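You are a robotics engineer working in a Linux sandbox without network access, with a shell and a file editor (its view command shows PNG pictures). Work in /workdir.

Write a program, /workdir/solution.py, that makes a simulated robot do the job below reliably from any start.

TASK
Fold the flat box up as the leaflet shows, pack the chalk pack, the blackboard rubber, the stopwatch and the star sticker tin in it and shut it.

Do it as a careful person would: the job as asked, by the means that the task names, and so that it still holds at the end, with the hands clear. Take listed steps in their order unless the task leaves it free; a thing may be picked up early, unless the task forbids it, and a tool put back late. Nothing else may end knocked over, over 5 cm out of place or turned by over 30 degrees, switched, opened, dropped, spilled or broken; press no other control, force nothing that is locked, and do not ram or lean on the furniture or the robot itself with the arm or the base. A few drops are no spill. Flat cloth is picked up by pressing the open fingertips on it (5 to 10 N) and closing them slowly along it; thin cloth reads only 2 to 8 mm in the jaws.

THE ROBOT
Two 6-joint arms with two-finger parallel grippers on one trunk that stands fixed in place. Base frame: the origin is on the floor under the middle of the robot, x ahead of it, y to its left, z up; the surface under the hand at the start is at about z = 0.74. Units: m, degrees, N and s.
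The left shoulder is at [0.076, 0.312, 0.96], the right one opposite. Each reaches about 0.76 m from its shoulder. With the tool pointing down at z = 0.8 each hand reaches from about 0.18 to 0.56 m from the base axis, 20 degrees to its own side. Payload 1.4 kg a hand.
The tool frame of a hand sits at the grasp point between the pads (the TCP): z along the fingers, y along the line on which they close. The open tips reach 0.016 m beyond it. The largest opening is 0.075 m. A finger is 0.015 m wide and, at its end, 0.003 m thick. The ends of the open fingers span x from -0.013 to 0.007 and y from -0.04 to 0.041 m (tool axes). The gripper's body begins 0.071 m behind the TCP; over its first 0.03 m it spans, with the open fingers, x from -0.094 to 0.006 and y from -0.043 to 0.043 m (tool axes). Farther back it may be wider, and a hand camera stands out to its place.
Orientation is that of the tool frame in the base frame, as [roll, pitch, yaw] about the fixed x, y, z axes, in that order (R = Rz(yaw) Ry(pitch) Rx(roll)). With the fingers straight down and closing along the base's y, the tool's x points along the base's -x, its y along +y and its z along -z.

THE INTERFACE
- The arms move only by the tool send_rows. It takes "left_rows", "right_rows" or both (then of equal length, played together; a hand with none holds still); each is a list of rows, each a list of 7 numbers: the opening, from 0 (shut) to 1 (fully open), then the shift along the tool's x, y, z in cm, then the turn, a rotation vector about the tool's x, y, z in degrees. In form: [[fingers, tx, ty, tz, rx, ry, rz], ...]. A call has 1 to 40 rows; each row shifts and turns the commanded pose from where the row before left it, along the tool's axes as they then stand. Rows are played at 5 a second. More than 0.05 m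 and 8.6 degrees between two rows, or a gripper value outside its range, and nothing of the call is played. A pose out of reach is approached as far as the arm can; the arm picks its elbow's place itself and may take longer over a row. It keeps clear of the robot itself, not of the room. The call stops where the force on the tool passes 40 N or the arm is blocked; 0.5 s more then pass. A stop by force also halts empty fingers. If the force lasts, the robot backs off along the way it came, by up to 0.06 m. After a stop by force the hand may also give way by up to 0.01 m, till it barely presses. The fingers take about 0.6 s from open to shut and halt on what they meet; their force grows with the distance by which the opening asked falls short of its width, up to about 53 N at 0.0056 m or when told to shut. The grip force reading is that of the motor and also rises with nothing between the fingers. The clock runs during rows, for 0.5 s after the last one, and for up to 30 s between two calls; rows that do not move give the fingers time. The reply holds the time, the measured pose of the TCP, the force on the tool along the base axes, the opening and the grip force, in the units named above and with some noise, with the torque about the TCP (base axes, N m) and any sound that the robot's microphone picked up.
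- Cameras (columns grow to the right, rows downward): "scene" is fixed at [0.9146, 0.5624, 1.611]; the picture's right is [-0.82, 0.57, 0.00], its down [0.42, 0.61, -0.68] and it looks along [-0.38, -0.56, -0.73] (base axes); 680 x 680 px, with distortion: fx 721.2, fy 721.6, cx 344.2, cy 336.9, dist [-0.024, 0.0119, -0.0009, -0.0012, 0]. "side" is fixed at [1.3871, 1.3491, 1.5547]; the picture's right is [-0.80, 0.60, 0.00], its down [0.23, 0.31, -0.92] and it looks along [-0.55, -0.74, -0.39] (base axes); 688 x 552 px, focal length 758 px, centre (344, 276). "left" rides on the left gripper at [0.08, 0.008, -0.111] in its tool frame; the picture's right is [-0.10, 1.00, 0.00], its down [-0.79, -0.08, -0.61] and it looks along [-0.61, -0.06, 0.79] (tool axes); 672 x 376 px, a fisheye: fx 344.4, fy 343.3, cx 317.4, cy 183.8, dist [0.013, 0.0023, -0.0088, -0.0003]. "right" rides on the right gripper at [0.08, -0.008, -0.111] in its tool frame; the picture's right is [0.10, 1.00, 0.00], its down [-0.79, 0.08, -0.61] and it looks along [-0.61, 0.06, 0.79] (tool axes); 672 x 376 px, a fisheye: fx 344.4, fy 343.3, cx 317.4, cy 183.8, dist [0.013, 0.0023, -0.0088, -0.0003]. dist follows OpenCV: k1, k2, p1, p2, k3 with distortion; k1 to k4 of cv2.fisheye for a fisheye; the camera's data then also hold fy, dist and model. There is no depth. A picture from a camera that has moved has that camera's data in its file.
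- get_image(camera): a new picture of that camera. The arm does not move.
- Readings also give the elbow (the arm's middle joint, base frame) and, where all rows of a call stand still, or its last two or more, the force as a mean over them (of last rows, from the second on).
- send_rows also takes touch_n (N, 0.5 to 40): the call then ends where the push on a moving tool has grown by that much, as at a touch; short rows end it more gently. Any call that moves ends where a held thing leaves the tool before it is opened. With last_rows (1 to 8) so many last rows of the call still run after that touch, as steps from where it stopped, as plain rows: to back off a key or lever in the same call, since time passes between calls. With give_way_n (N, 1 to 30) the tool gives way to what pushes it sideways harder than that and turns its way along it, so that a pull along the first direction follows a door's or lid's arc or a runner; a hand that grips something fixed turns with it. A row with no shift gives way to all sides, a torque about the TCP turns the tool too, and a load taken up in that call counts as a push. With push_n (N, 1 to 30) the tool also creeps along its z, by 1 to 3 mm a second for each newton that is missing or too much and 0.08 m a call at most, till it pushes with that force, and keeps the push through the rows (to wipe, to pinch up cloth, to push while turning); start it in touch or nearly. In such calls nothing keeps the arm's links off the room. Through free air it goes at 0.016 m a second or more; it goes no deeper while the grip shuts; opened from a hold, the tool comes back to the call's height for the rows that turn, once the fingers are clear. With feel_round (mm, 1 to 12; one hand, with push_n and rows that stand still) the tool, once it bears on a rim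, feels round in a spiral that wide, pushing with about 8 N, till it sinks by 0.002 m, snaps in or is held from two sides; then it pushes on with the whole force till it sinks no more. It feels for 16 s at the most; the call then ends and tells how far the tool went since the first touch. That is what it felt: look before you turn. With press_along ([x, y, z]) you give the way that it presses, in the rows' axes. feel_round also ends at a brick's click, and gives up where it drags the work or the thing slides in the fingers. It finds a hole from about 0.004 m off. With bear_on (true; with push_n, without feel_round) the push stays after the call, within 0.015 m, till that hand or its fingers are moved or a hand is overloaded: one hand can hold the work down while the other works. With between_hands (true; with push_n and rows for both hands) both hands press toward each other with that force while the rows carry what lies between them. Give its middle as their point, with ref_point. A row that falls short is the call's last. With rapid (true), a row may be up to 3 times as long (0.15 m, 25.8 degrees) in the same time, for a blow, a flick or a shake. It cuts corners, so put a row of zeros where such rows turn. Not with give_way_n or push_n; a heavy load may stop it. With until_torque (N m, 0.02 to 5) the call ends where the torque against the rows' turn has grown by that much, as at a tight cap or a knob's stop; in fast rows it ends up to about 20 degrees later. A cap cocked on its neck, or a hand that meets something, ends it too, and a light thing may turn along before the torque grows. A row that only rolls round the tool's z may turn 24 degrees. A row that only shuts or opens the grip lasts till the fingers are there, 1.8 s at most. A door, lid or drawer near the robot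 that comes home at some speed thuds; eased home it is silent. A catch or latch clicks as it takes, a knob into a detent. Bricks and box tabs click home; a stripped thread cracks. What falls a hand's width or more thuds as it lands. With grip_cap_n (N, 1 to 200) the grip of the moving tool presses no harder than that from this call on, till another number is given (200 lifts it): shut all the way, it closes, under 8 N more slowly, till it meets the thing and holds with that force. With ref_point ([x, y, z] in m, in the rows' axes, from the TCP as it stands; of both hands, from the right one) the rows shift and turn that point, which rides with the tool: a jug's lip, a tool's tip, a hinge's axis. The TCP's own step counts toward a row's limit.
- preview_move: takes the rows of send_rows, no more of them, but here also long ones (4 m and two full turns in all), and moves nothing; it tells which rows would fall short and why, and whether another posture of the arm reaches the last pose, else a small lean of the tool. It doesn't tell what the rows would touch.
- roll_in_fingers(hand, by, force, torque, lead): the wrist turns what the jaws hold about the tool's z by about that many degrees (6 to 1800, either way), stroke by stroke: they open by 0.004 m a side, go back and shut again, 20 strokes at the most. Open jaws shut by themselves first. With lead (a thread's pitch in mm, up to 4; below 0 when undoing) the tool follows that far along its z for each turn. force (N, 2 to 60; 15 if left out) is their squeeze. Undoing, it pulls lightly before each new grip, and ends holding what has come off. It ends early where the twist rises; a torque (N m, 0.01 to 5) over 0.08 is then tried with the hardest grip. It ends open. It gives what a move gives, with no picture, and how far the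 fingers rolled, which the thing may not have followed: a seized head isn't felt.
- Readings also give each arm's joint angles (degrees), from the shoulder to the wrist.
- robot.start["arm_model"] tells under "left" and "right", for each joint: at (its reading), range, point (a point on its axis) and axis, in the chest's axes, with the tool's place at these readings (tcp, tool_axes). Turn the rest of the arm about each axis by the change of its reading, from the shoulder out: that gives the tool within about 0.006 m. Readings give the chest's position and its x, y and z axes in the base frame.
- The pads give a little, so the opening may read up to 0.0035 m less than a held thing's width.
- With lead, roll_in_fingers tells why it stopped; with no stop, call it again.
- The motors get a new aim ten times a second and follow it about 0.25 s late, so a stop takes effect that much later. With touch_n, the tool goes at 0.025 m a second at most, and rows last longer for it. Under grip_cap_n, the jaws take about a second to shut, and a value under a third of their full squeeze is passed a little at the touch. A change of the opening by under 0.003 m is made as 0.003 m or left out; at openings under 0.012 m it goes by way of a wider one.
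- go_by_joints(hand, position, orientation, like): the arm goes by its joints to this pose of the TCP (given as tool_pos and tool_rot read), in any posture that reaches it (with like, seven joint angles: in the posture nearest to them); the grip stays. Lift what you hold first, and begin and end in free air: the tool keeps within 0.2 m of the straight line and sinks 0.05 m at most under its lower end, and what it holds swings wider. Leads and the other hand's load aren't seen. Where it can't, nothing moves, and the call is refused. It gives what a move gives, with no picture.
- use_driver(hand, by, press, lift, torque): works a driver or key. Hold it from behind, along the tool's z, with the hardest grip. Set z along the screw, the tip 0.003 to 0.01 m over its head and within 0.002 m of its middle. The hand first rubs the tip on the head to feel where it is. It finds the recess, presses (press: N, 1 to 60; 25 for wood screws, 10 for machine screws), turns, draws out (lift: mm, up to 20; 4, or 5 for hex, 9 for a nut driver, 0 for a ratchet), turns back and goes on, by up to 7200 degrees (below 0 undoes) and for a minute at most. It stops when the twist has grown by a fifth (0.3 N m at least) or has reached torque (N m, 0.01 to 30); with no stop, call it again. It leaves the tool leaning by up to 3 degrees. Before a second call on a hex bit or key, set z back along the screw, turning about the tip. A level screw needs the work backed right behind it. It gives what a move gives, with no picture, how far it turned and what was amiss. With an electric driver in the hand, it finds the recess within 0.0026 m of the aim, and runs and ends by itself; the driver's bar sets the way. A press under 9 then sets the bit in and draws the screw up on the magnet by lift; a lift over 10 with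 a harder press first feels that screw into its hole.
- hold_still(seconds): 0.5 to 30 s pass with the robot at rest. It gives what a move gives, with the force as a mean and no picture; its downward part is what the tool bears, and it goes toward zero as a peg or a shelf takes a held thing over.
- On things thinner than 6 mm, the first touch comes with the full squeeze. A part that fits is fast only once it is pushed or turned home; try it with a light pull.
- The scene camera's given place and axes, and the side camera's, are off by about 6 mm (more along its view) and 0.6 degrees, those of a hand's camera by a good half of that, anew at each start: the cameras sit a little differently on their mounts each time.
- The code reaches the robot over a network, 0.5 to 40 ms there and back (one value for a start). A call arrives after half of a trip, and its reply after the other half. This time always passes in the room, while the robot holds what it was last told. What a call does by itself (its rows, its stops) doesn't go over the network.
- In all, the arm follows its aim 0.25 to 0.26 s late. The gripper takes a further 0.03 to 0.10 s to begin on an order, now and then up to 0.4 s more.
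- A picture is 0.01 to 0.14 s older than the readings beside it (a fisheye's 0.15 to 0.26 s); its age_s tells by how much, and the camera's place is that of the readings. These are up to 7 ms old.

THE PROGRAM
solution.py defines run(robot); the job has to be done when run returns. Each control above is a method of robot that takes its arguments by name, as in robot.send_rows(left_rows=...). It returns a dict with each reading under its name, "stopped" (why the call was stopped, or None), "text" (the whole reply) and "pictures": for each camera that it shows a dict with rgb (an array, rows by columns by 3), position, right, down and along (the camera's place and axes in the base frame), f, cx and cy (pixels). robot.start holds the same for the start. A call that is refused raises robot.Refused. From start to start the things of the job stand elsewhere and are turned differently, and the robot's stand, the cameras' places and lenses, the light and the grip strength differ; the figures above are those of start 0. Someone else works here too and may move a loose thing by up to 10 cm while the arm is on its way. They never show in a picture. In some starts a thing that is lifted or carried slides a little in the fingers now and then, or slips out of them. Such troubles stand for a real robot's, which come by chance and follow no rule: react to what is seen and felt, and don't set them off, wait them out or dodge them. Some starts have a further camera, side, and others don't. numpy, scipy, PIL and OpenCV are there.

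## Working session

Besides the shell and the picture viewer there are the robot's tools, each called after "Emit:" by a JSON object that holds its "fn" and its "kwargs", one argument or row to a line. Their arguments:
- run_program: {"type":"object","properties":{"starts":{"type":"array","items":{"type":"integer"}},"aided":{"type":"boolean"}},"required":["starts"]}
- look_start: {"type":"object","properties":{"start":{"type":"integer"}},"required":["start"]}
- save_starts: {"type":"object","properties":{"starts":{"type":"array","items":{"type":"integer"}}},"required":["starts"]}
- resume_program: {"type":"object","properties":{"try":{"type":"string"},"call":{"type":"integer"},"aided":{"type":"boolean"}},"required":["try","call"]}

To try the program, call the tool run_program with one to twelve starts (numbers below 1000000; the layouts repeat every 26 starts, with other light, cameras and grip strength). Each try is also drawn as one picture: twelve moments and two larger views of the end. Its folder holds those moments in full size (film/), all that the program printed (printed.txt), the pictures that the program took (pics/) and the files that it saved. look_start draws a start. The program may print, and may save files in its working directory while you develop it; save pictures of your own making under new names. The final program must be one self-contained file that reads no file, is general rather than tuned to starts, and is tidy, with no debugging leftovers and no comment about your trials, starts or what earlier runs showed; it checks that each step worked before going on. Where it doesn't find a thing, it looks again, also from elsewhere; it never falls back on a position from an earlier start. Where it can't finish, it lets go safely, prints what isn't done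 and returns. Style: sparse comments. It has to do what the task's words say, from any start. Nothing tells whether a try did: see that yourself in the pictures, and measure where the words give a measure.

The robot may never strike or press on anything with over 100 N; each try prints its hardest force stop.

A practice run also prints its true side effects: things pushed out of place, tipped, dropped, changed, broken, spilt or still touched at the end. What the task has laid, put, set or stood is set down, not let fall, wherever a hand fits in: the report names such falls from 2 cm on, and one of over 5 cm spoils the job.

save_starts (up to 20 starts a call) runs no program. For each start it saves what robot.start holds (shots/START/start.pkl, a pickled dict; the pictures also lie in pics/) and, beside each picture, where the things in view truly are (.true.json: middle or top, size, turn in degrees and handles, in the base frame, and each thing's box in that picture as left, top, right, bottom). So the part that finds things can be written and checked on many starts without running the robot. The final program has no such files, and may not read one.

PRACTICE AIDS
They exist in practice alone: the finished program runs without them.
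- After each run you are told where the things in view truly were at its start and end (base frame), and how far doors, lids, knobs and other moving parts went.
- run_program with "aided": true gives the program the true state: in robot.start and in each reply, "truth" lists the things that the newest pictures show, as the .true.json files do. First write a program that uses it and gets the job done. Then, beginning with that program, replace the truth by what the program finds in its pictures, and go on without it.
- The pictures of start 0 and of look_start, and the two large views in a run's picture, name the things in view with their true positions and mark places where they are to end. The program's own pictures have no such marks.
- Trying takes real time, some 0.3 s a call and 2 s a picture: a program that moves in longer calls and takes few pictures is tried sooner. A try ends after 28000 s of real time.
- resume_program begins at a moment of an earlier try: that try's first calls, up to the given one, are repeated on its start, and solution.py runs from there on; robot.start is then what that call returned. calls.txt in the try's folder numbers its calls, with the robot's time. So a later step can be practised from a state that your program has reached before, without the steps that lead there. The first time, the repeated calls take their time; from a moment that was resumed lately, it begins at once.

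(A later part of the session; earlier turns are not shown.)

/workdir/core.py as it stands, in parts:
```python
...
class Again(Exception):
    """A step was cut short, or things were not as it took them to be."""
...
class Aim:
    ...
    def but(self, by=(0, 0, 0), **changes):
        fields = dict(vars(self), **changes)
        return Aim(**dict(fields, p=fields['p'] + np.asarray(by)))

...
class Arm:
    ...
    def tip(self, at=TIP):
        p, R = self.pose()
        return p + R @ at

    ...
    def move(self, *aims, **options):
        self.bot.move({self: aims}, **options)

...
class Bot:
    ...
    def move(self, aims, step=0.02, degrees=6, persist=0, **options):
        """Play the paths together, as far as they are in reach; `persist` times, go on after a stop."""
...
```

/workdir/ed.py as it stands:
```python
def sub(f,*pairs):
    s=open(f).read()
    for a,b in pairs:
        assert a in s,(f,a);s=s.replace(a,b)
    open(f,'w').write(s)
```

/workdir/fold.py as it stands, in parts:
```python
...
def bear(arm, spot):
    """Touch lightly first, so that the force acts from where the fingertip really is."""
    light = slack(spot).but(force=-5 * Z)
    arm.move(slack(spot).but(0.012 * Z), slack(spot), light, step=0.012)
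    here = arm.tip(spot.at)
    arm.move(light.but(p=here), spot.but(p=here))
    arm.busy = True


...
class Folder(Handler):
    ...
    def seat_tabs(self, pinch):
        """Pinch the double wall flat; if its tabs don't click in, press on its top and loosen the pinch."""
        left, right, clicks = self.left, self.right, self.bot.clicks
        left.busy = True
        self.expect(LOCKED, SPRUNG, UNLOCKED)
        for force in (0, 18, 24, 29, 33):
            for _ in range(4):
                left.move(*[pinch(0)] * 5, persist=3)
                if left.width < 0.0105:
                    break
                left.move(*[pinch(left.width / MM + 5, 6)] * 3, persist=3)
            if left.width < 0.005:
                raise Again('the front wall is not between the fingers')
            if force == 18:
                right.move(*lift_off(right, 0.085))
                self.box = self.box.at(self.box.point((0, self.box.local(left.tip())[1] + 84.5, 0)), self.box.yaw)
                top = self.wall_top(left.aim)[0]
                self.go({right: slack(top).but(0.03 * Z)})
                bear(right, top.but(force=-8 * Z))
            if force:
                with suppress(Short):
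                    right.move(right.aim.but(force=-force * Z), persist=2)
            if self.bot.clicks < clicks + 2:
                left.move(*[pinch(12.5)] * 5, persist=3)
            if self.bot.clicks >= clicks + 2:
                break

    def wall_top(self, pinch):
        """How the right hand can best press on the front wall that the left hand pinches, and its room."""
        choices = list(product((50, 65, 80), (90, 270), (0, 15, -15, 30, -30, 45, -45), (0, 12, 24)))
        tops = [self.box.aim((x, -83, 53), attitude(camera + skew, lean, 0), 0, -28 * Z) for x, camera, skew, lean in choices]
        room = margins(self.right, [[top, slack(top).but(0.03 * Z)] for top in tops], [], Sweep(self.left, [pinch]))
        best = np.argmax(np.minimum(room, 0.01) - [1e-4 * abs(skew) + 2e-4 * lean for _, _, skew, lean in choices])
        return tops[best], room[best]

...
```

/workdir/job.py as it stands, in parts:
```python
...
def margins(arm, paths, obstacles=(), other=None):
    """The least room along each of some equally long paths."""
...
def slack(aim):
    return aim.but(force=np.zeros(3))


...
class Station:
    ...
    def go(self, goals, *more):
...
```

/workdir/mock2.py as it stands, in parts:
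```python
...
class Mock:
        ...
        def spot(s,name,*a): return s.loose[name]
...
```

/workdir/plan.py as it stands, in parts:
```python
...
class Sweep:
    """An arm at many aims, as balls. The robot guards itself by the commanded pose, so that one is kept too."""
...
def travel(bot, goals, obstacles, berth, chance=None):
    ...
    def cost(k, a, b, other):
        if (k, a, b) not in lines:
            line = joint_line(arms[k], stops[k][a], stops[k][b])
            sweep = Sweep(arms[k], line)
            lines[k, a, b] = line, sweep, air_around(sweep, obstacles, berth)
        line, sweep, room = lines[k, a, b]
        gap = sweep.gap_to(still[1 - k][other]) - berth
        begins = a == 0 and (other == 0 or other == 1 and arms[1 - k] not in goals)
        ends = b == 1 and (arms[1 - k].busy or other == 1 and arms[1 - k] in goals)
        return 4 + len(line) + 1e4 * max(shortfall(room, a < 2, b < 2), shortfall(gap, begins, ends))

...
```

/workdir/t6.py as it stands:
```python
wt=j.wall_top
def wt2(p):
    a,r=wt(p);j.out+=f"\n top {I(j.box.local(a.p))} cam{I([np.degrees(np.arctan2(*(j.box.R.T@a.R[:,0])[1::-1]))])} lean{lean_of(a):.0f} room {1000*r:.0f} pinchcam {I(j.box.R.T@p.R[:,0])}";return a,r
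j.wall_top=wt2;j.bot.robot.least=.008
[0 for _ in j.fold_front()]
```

```bash
cd /workdir && export OMP_NUM_THREADS=1 OPENBLAS_NUM_THREADS=1 && python - <<'E'
from ed import sub
sub('fold.py',("""    arm.move(slack(spot).but(0.012 * Z), slack(spot), light, step=0.012)
    here = arm.tip(spot.at)
""","""    arm.move(slack(spot).but(0.012 * Z), slack(spot), light, step=0.012, persist=1)
    here = arm.tip(spot.at)
    if np.linalg.norm(here - spot.p) > 0.025:
        raise Again('the fingertip has met something else')
"""),
("""                top = self.wall_top(left.aim)[0]
                self.go({right: slack(top).but(0.03 * Z)})
                bear(right, top.but(force=-8 * Z))
""","""                (beside, above, top), _ = self.wall_top(left.aim)
                self.go({right: beside})
                right.move(above)
                bear(right, top.but(force=-8 * Z))
"""),
("""        \"\"\"How the right hand can best press on the front wall that the left hand pinches, and its room.\"\"\"""","""        \"\"\"The right hand's best way to the top of the front wall that the left hand pinches, and its room.\"\"\""""),
("""        room = margins(self.right, [[top, slack(top).but(0.03 * Z)] for top in tops], [], Sweep(self.left, [pinch]))
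""","""        ways = [[slack(top).but(self.box.R @ [0.025, 0, 0.04]), slack(top).but(0.02 * Z), top] for top in tops]
        room = margins(self.right, ways, [], Sweep(self.left, [pinch]))
"""),
("return tops[best], room[best]","return ways[best], room[best]"),
("product((50, 65, 80), (90, 270)","product((50, 65, 82), (90, 270)"))
sub('plan.py',("return 4 + len(line) + 1e4","return 4 + len(line) + (chance.uniform(0, 10) if chance else 0) + 1e4"))
E
sed -i 's/a,r=wt(p);j.out/w,r=wt(p);a=w[-1];j.out/; s/;return a,r/;return w,r/' t6.py; python mock2.py "state(j,'088_start41',538)
$(cat t6.py)" 15 | cut -c1-200; python mock2.py "j.shift_tray(j.tray_aside);j.walls()" 2>&1 | cut -c1-260
```

```text
15:
 top (82,-83,53) cam(75) lean12 room 5 pinchcam (1,0,0)
 top (82,-83,53) cam(62) lean24 room -7 pinchcam (-1,0,0)
 top (82,-83,53) cam(75) lean12 room 6 pinchcam (1,0,0) [91c 0e 1s]
0: |lbd !the fingertip has met something else !the fingertip has met something else !the fingertip has met something elsed !the fingertip has met something else !the fingertip has met something else !the fingertip has met something elsed !the fingertip has met
1: t(23,7,187,-39) |lbd !the fingertip has met something elsed !the fingertip has met something elsed !the fingertip has met something elsed !the fingertip has met something elsed !the fingertip has met something elsed !the fingertip has met something elsed !t
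2: t(18,-60,139,-8) |lbd !the fingertip has met something else !the fingertip has met something else !the fingertip has met something elsed !the fingertip has met something else !the fingertip has met something elsed !the fingertip has met something else !the 
3: |lbd !the fingertip has met something elsed !the fingertip has met something elsed !the fingertip has met something elsed !the fingertip has met something elsed !the fingertip has met something elsed !the fingertip has met something elsed !the fingertip has
4: |lbd !the fingertip has met something elsed !the fingertip has met something elsed !the fingertip has met something elsed !the fingertip has met something elsed !the fingertip has met something elsed !the fingertip has met something elsed !the fingertip has
5: t(16,-61,205,11) |lbd !the fingertip has met something else !the fingertip has met something else !the fingertip has met something elsed !the fingertip has met something elsed !the fingertip has met something else !the fingertip has met something elsed !the
6: t(28,43,35,7) |lbd !the fingertip has met something elsedd !the fingertip has met something elsed !the fingertip has met something elsed !the fingertip has met something elsed !the fingertip has met something elsed !the fingertip has met something else !the
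7: |lbd !the fingertip has met something elsed !the fingertip has met something elsed !the fingertip has met something elsed !the fingertip has met something elsed !the fingertip has met something elsed !the fingertip has met something elsed !the fingertip has
8: |lbd !the fingertip has met something elsed !the fingertip has met something else !the fingertip has met something elsed !the fingertip has met something elsed !the fingertip has met something else !the fingertip has met something elsed !the fingertip has m
9: t(17,19,70,0) |lbd !the fingertip has met something elsed !the fingertip has met something elsed !the fingertip has met something elsed !the fingertip has met something elsed !the fingertip has met something elsed !the fingertip has met something elsed !the
10: t(24,19,70,0) |lbd !the fingertip has met something elsed !the fingertip has met something elsed !the fingertip has met something elsed !the fingertip has met something elsed !the fingertip has met something elsed !the fingertip has met something elsed !th
11: t(20,-15,105,-8) |lbd !the fingertip has met something elsed !the fingertip has met something elsed !the fingertip has met something elsed !the fingertip has met something elsed !the fingertip has met something elsed !the fingertip has met something elsed 
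12: |lbd !the fingertip has met something elsed !the fingertip has met something elsed !the fingertip has met something elsed !the fingertip has met something elsed !the fingertip has met something elsed !the fingertip has met something elsed !the fingertip ha
13: |lbdd !the fingertip has met something else !the fingertip has met something else !the fingertip has met something elsed !the fingertip has met something else !the fingertip has met something else !the fingertip has met something elsed !the fingertip has m
14: t(20,-9,92,-30) |lbd !the fingertip has met something else !the fingertip has met something else !the fingertip has met something elsed !the fingertip has met something else !the fingertip has met something elsed !the fingertip has met something else !the 
15: t(21,87,28,-10) |lbd !the fingertip has met something elsed !the fingertip has met something elsed !the fingertip has met something else !the fingertip has met something else !the fingertip has met something elsed !the fingertip has met something else !the
16: |lbd !the fingertip has met something elsedd !the fingertip has met something else !the fingertip has met something else !the fingertip has met something elsed !the fingertip has met something else !the fingertip has met something else !the fingertip has m
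17: t(19,-49,79,90) |lbd !the fingertip has met something elsed !the fingertip has met something elsed !the fingertip has met something else !the fingertip has met something else !the fingertip has met something elsed !the fingertip has met something else !the
18: |lbd !the fingertip has met something elsedd !the fingertip has met something elsed !the fingertip has met something elsed !the fingertip has met something elsed !the fingertip has met something elsed !the fingertip has met something else 7(348,58,-109) |r
19: |lbd !the fingertip has met something elsed !the fingertip has met something elsed !the fingertip has met something elsed !the fingertip has met something elsed !the fingertip has met something elsed !the fingertip has met something elsed !the fingertip ha
20: t(28,-48,188,49) |lbd !the fingertip has met something elsedd !the fingertip has met something elsed !the fingertip has met something elsed !the fingertip has met something elsed !the fingertip has met something elsed !the fingertip has met something else 
21: |lb !the fingertip has met something else !the fingertip has met something elsed !the fingertip has met something else !the fingertip has met something elsed !the fingertip has met something else !the fingertip has met something elsed !the fingertip has me
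22: t(28,17,65,34) |lbdd !the fingertip has met something elsed !the fingertip has met something elsed !the fingertip has met something elsed !the fingertip has met something elsed !the fingertip has met something elsed !the fingertip has met something else !t
23: |lbd !the fingertip has met something elsed !the fingertip has met something elsed !the fingertip has met something elsed !the fingertip has met something elsed !the fingertip has met something elsed !the fingertip has met something elsed !the fingertip ha
24: t(20,37,49,18) |lbd !the fingertip has met something elsed !the fingertip has met something elsed !the fingertip has met something elsed !the fingertip has met something elsed !the fingertip has met something elsed !the fingertip has met something elsed !t
25: t(24,34,110,-67) |lbd !the fingertip has met something elsed !the fingertip has met something elsed !the fingertip has met something elsed !the fingertip has met something elsed !the fingertip has met something elsed !the fingertip has met something elsed 
```

```bash
cd /workdir && ls && cat mk.sh && cat core.py
```

```text
a1.py
a2.py
a3.py
bak
cal0.py
cal1.py
cal14.pkl
cal14b.pkl
cal2.py
core.py
dbg1.py
dev.py
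dev2.py
devbot.py
e1.py
e10.py
e11.py
e12.py
e13.py
e2.py
e3.py
e4.py
e5.py
e6.py
e7.py
e8.py
e9.py
ed.py
f.sh
fit0.py
fit1.py
fit14.pkl
fitcol.py
fitcol2.py
fitcol3.py
fold.py
g.sh
it.py
it2.py
it3.py
it4.py
it5.py
it6.py
it7.py
it8.py
it9.py
job.py
kin0.py
lay.py
lg.py
lg2.py
lg3.py
lg4.py
lg5.py
lib0.py
lib1.py
lid.py
main.py
mk.sh
mock.py
mock2.py
mos.py
old_core.py
old_plan.py
p1.py
pack.py
pics
places.py
plan.py
runs
sc.py
sc2.py
sc3.py
scan1.py
scan2.py
scan3.py
scan4.py
scan5.py
scan6.py
sheet.py
shots
show.py
sight.py
solution.py
st1.py
start0
steps.py
t1.py
t2.py
t3.py
t4.py
t5.py
t6.py
t7.py
t8.py
t9.py
tl.py
tr.py
v
vt.py
x1.py
x2.py
x3.py
x4.py
x5.py
x6.py
#!/bin/bash
cd /workdir; cat core.py plan.py sight.py job.py fold.py lid.py pack.py main.py dev2.py $1.py > solution.py
import copy
import heapq
import re
from collections import Counter
from contextlib import suppress
from itertools import islice, product

import numpy as np
import cv2
from scipy import ndimage
from scipy.optimize import least_squares
from scipy.spatial.transform import Rotation

X, Y, Z = np.eye(3)
MM = 0.001


def turn(axis, degrees):
    return spin(np.asarray(axis, float) * np.radians(degrees))


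def spin(v):
    return cv2.Rodrigues(np.asarray(v, float))[0]


def unspin(R):
    return Rotation.from_matrix(R).as_rotvec()


def unit(v):
    return v / np.linalg.norm(v, axis=-1, keepdims=True)


def heading(degrees):
    return np.array([np.cos(np.radians(degrees)), np.sin(np.radians(degrees)), 0])


def wrap(degrees, period=360):
    return (degrees + period / 2) % period - period / 2


def attitude(camera, lean=0, toward=0):
    """Fingers down, camera side at one azimuth, then the wrist leaning toward another."""
    upright = np.column_stack([heading(camera), heading(camera - 90), -Z])
    return turn(heading(toward + 90), lean) @ upright


# ---------------------------------------------------------------- arm model

LOW = np.radians([-148, -88, 2, -88, 2, -118])
HIGH = np.radians([173, 118, 175, 88, 178, 118])
UPPER, FORE, CRANK = 0.264, np.hypot(0.245, 0.06), np.arctan2(0.06, 0.245)
STRAIGHTEST = np.radians(31)  # a straighter elbow makes the arm unsteady and its force reading wild
WRIST = np.array([0.044, 0, 0.1663])
STIFFNESS = np.array([80, 80, 80, 20, 12, 12.0])
BACKLASH = np.radians([0.2, 0.7, 0.5, 0.3, 0.35, 0.35])
TIP = np.array([0, 0, 0.0145])
SPAN = 0.075


def forward(side, q):
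    """TCP, tool axes, and a point on and the axis of each joint; side is 1 for the left arm."""
    q = np.moveaxis(q, -1, 0)[..., None]
    out = X * np.cos(q[0]) - side * Y * np.sin(q[0])
    across = Y * np.cos(q[0]) + side * X * np.sin(q[0])

    def link(pitch):
        return out * np.cos(pitch) - Z * np.sin(pitch)

    base = 0 * out + [0.06, 0.3 * side, 0.96]
    shoulder = base + 0.02 * out
    elbow = shoulder + UPPER * link(q[1] - np.pi / 2)
    knuckle = elbow + FORE * link(q[1] + q[2] - np.pi / 2 - CRANK)
    pitch = q[1] + q[2] + q[3] - np.pi / 2
    ahead, under = link(pitch), link(pitch + np.pi / 2)
    wrist = knuckle + 0.074 * ahead
    z = ahead * np.sin(q[4]) - side * across * np.cos(q[4])
    y = across * np.sin(q[4]) + side * ahead * np.cos(q[4])
    c, s = np.cos(q[5]), -side * np.sin(q[5])
    R = np.stack([c * under + s * y, c * y - s * under, z], -1)
    points = np.stack([base, shoulder, elbow, knuckle, wrist, wrist], -2)
    axes = np.stack([0 * out - side * Z, across, across, across, -side * under, -side * z], -2)
    return wrist + R @ WRIST, R, points, axes


def inverse(side, p, R):
    """Joint angles and the margin in degrees to the nearest limit, for any stack of poses."""
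    d = p - R @ WRIST - [0.06, 0.3 * side, 0.96]
    azimuth = np.arctan2(d[..., 1], d[..., 0])
    out = np.stack([np.cos(azimuth), np.sin(azimuth), 0 * azimuth], -1)
    across = np.stack([-out[..., 1], out[..., 0], 0 * azimuth], -1)
    x, z = R[..., 0], R[..., 2]
    pitch = np.arctan2(-z[..., 2], (z * out).sum(-1))
    r = np.hypot(d[..., 0], d[..., 1]) - 0.02 - 0.074 * np.cos(pitch)
    h = d[..., 2] + 0.074 * np.sin(pitch)
    cosine = (r * r + h * h - UPPER ** 2 - FORE ** 2) / (2 * UPPER * FORE)
    bend = np.arccos(np.clip(cosine, -1, 1))
    lift = np.arctan2(r, h) - np.arctan2(FORE * np.sin(bend), UPPER + FORE * np.cos(bend))
    under = -out * np.sin(pitch)[..., None] - Z * np.cos(pitch)[..., None]
    roll = np.arctan2((np.cross(z, under) * x).sum(-1), (under * x).sum(-1))
    q = np.stack([-side * azimuth, lift, bend + CRANK, pitch + np.pi / 2 - lift - bend - CRANK,
                  np.arccos(np.clip(-side * (z * across).sum(-1), -1, 1)), -side * roll], -1)
    margin = np.degrees(np.minimum(q - LOW, HIGH - q).min(-1))
    stretch = np.where(cosine < 1, np.degrees(bend) - 20, -20 - 200 * (cosine - 1))
    return q, np.minimum(margin, stretch)


def push_torques(side, q, point, force):
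    _, _, points, axes = forward(side, q)
    return (np.cross(point[..., None, :] - points, force[..., None, :]) * axes).sum(-1)


def weight_torques(side, q):
    p, R, points, axes = forward(side, q)
    centres = np.concatenate([(points[..., 1:5, :] + points[..., 2:, :]) / 2, (p + R @ [-0.04, 0, -0.09])[..., None, :]], -2)
    levers = (np.cross(centres[..., None, :, :] - points[..., None, :], -Z) * axes[..., None, :]).sum(-1)
    return np.triu(levers, -1) @ (9.81 * np.array([1.3, 1.0, 0.45, 0.4, 0.8]))


class GiveUp(Exception):
    pass


    """A step was cut short, or things were not as it took them to be."""


class Short(Again):
    """The robot would not go all the way."""


class Aim:
    """Where the tool's point `at` is to be, with the opening and the force to push with."""

    def __init__(self, p, R, width=0.0, force=(0, 0, 0), at=TIP):
        self.p, self.R, self.width = np.array(p, float), R, width
        self.force, self.at = np.array(force, float), np.array(at, float)

    @property
    def tcp(self):
        return self.p - self.R @ self.at

    def but(self, by=(0, 0, 0), **changes):
        fields = dict(vars(self), **changes)
        return Aim(**dict(fields, p=fields['p'] + np.asarray(by)))

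    def toward(self, goal, step, degrees):
        start = self.tcp + self.R @ goal.at
        w = unspin(self.R.T @ goal.R)
        n = int(np.ceil(max(np.linalg.norm(goal.p - start) / step, np.degrees(np.linalg.norm(w)) / degrees,
                            np.linalg.norm(goal.force - self.force) / 6, 0.5)))
        return [Aim(start + (goal.p - start) * t, self.R @ spin(w * t), self.width + (goal.width - self.width) * t,
                    self.force + (goal.force - self.force) * t, goal.at) for t in np.arange(1, n + 1) / n]


def camera_pose(picture):
    return np.array(picture['position']), np.column_stack([picture[k] for k in ('right', 'down', 'along')])


class Arm:
    def __init__(self, bot, name):
        self.bot, self.name = bot, name
        self.side = 1 if name == 'left' else -1
        self.busy, self.load = False, np.zeros((0, 3))  # the load's outline in the tool's axes
        self.wall = -0.49  # how far to the right the arm may go; more once the table is seen to go on there
        self.errors = np.zeros(18)  # joint offsets, the camera's shift and turn, the joints' sag per N m
        self.adopt(self.width)
        picture = bot.reply.get('pictures', {}).get(name)
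        if picture:
            (p, R), (position, axes) = self.read_pose(), camera_pose(picture)
            self.mount = R.T @ (position - p), R.T @ axes

    def read(self, key):
        return np.array(self.bot.reply[f'{self.name}_{key}'])

    @property
    def width(self):
        return float(self.read('grip_width'))

    def read_pose(self):
        return self.read('tool_pos'), Rotation.from_euler('xyz', self.read('tool_rot'), degrees=True).as_matrix()

    def joints(self):
        return inverse(self.side, *self.read_pose())[0]

    def offsets(self, q):
        return self.errors[:6] + self.errors[12:] * weight_torques(self.side, q)

    def pose(self):
        q = self.joints()
        return forward(self.side, q + self.offsets(q))[:2]

    def joints_of(self, camera):
        R = camera[1] @ self.mount[1].T
        return inverse(self.side, camera[0] - R @ self.mount[0], R)[0]

    def mounted(self, errors):
        return self.mount[0] + errors[6:9], spin(errors[9:12]) @ self.mount[1]

    def camera(self, q, errors):
        p, R = forward(self.side, q + errors[:6] + errors[12:] * weight_torques(self.side, q))[:2]
        position, axes = self.mounted(errors)
        return p + R @ position, R @ axes

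    def tip(self, at=TIP):
        p, R = self.pose()
        return p + R @ at

    def adopt(self, width):
        """Take the measured pose as the commanded one, as the robot does after a stop."""
        self.q, self.slack, self.bias = self.joints(), np.zeros(6), np.zeros(6)
        self.command = self.read_pose()
        self.aim = Aim(self.tip(), self.pose()[1], width)

    def motor_joints(self, q):
        return q - self.offsets(q - self.errors[:6])

    def command_for(self, aim):
        true = inverse(self.side, aim.tcp, aim.R)[0]
        q = self.motor_joints(true)
        self.slack = np.clip(self.slack + (q - self.q) / np.radians(0.25), -1, 1)
        self.q, self.aim = q, aim
        torques = push_torques(self.side, true, aim.p, aim.force)
        q = q + self.slack * BACKLASH + self.bias + torques / STIFFNESS
        q += max(STRAIGHTEST - q[2], 0) * np.array([0, -0.49, 1, -0.51, 0, 0])
        return forward(self.side, q + np.clip(np.clip(q, LOW, HIGH) - q, -0.12, 0.12))[:2]

    def trace(self, aims, step, degrees):
        path = [self.aim]
        for aim in aims:
            path += path[-1].toward(aim, step, degrees)
        return path[1:]

    def move(self, *aims, **options):
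        self.bot.move({self: aims}, **options)

    def insist(self, most):
        """Lean against whatever holds the soft joints back, by up to `most` N."""
        cap = most * np.array([0.5, 0.5, 0.4, 0.25, 0.18, 0.06]) / STIFFNESS
        self.bias = np.clip(self.bias + 0.7 * (self.q - self.joints()), -cap, cap)

    def follow(self, *aims, stride=2, most=8, **options):
        for i in range(0, len(aims), stride):
            self.move(*aims[i:i + stride], **options)
            self.insist(most)

    def settle(self, within=0.005):
        """Nudge a free hand to its aim; friction stops it short."""
        for _ in range(2):
            if np.linalg.norm(self.tip(self.aim.at) - self.aim.p) > within and not self.aim.force.any():
                self.insist(5)
                self.move(self.aim)
        self.relax()

    def relax(self):
        self.bias = np.zeros(6)


class Bot:
    def __init__(self, robot):
        self.robot, self.reply, self.clicks = robot, robot.start, 0
        self.left, self.right = Arm(self, 'left'), Arm(self, 'right')

    def call(self, control, **arguments):
        reply = getattr(self.robot, control)(**arguments)
        self.clicks += ' '.join(re.findall('heard.*', reply['text'])).count('click')
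        if 'left_tool_pos' in reply:
            self.reply = reply
        return reply

    def wait(self, seconds):
        while seconds >= 0.5:
            self.call('hold_still', seconds=float(min(seconds, 30)))
            seconds -= 30

    def rows(self, paths):
        """Per row, each arm's numbers and the state that they leave it in."""
        rows = []
        for i in range(max(map(len, paths.values()))):
            goals = {arm: arm.command_for(path[min(i, len(path) - 1)]) for arm, path in paths.items()}
            steps = {arm: (p - arm.command[0], unspin(arm.command[1].T @ R)) for arm, (p, R) in goals.items()}
            n = int(np.ceil(max(max(np.linalg.norm(d) / 0.048, np.linalg.norm(w) / 0.145, 1) for d, w in steps.values())))
            for _ in range(n):
                rows.append({})
                for arm, (d, w) in steps.items():
                    p, R = arm.command
                    grip = float(np.clip(arm.aim.width / SPAN, 0, 1))
                    arm.command = p + d / n, R @ spin(w / n)
                    rows[-1][arm] = [grip, *(100 * R.T @ d / n).tolist(), *np.degrees(w / n).tolist()], dict(vars(arm))
        return rows

    def move(self, aims, step=0.02, degrees=6, persist=0, **options):
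        """Play the paths together, as far as they are in reach; `persist` times, go on after a stop."""
        def named(rows):
            return {f'{arm.name}_rows': [row[arm][0] for row in rows] for arm in aims}

        played = {arm: (None, dict(vars(arm))) for arm in aims}
        rows = self.rows({arm: arm.trace(path, step, degrees) for arm, path in aims.items()})
        for i in range(0, len(rows), 40):
            part = rows[i:i + 40]
            text = self.call('preview_move', **named(part))['text']
            short = [int(n) for n in re.findall(r'fall short\D*(\d+)', text)]
            part = part[:max(min(short) - 1, 0)] if short else part
            if part:
                played = part[-1]
                stopped = self.call('send_rows', **named(part), **options)['stopped']
                if stopped:
                    goals = {arm: [arm.aim] for arm in (self.left, self.right) if arm.busy or arm in aims}
                    for arm in self.left, self.right:
                        arm.adopt((played[arm][1]['aim'] if arm in aims else arm.aim).width)
                    if persist:
                        return self.move(goals, step, degrees, persist - 1, **options)
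                    raise Again(stopped)
            if short:
                for arm in aims:
                    vars(arm).update(played[arm][1])
                raise Short(text)
```

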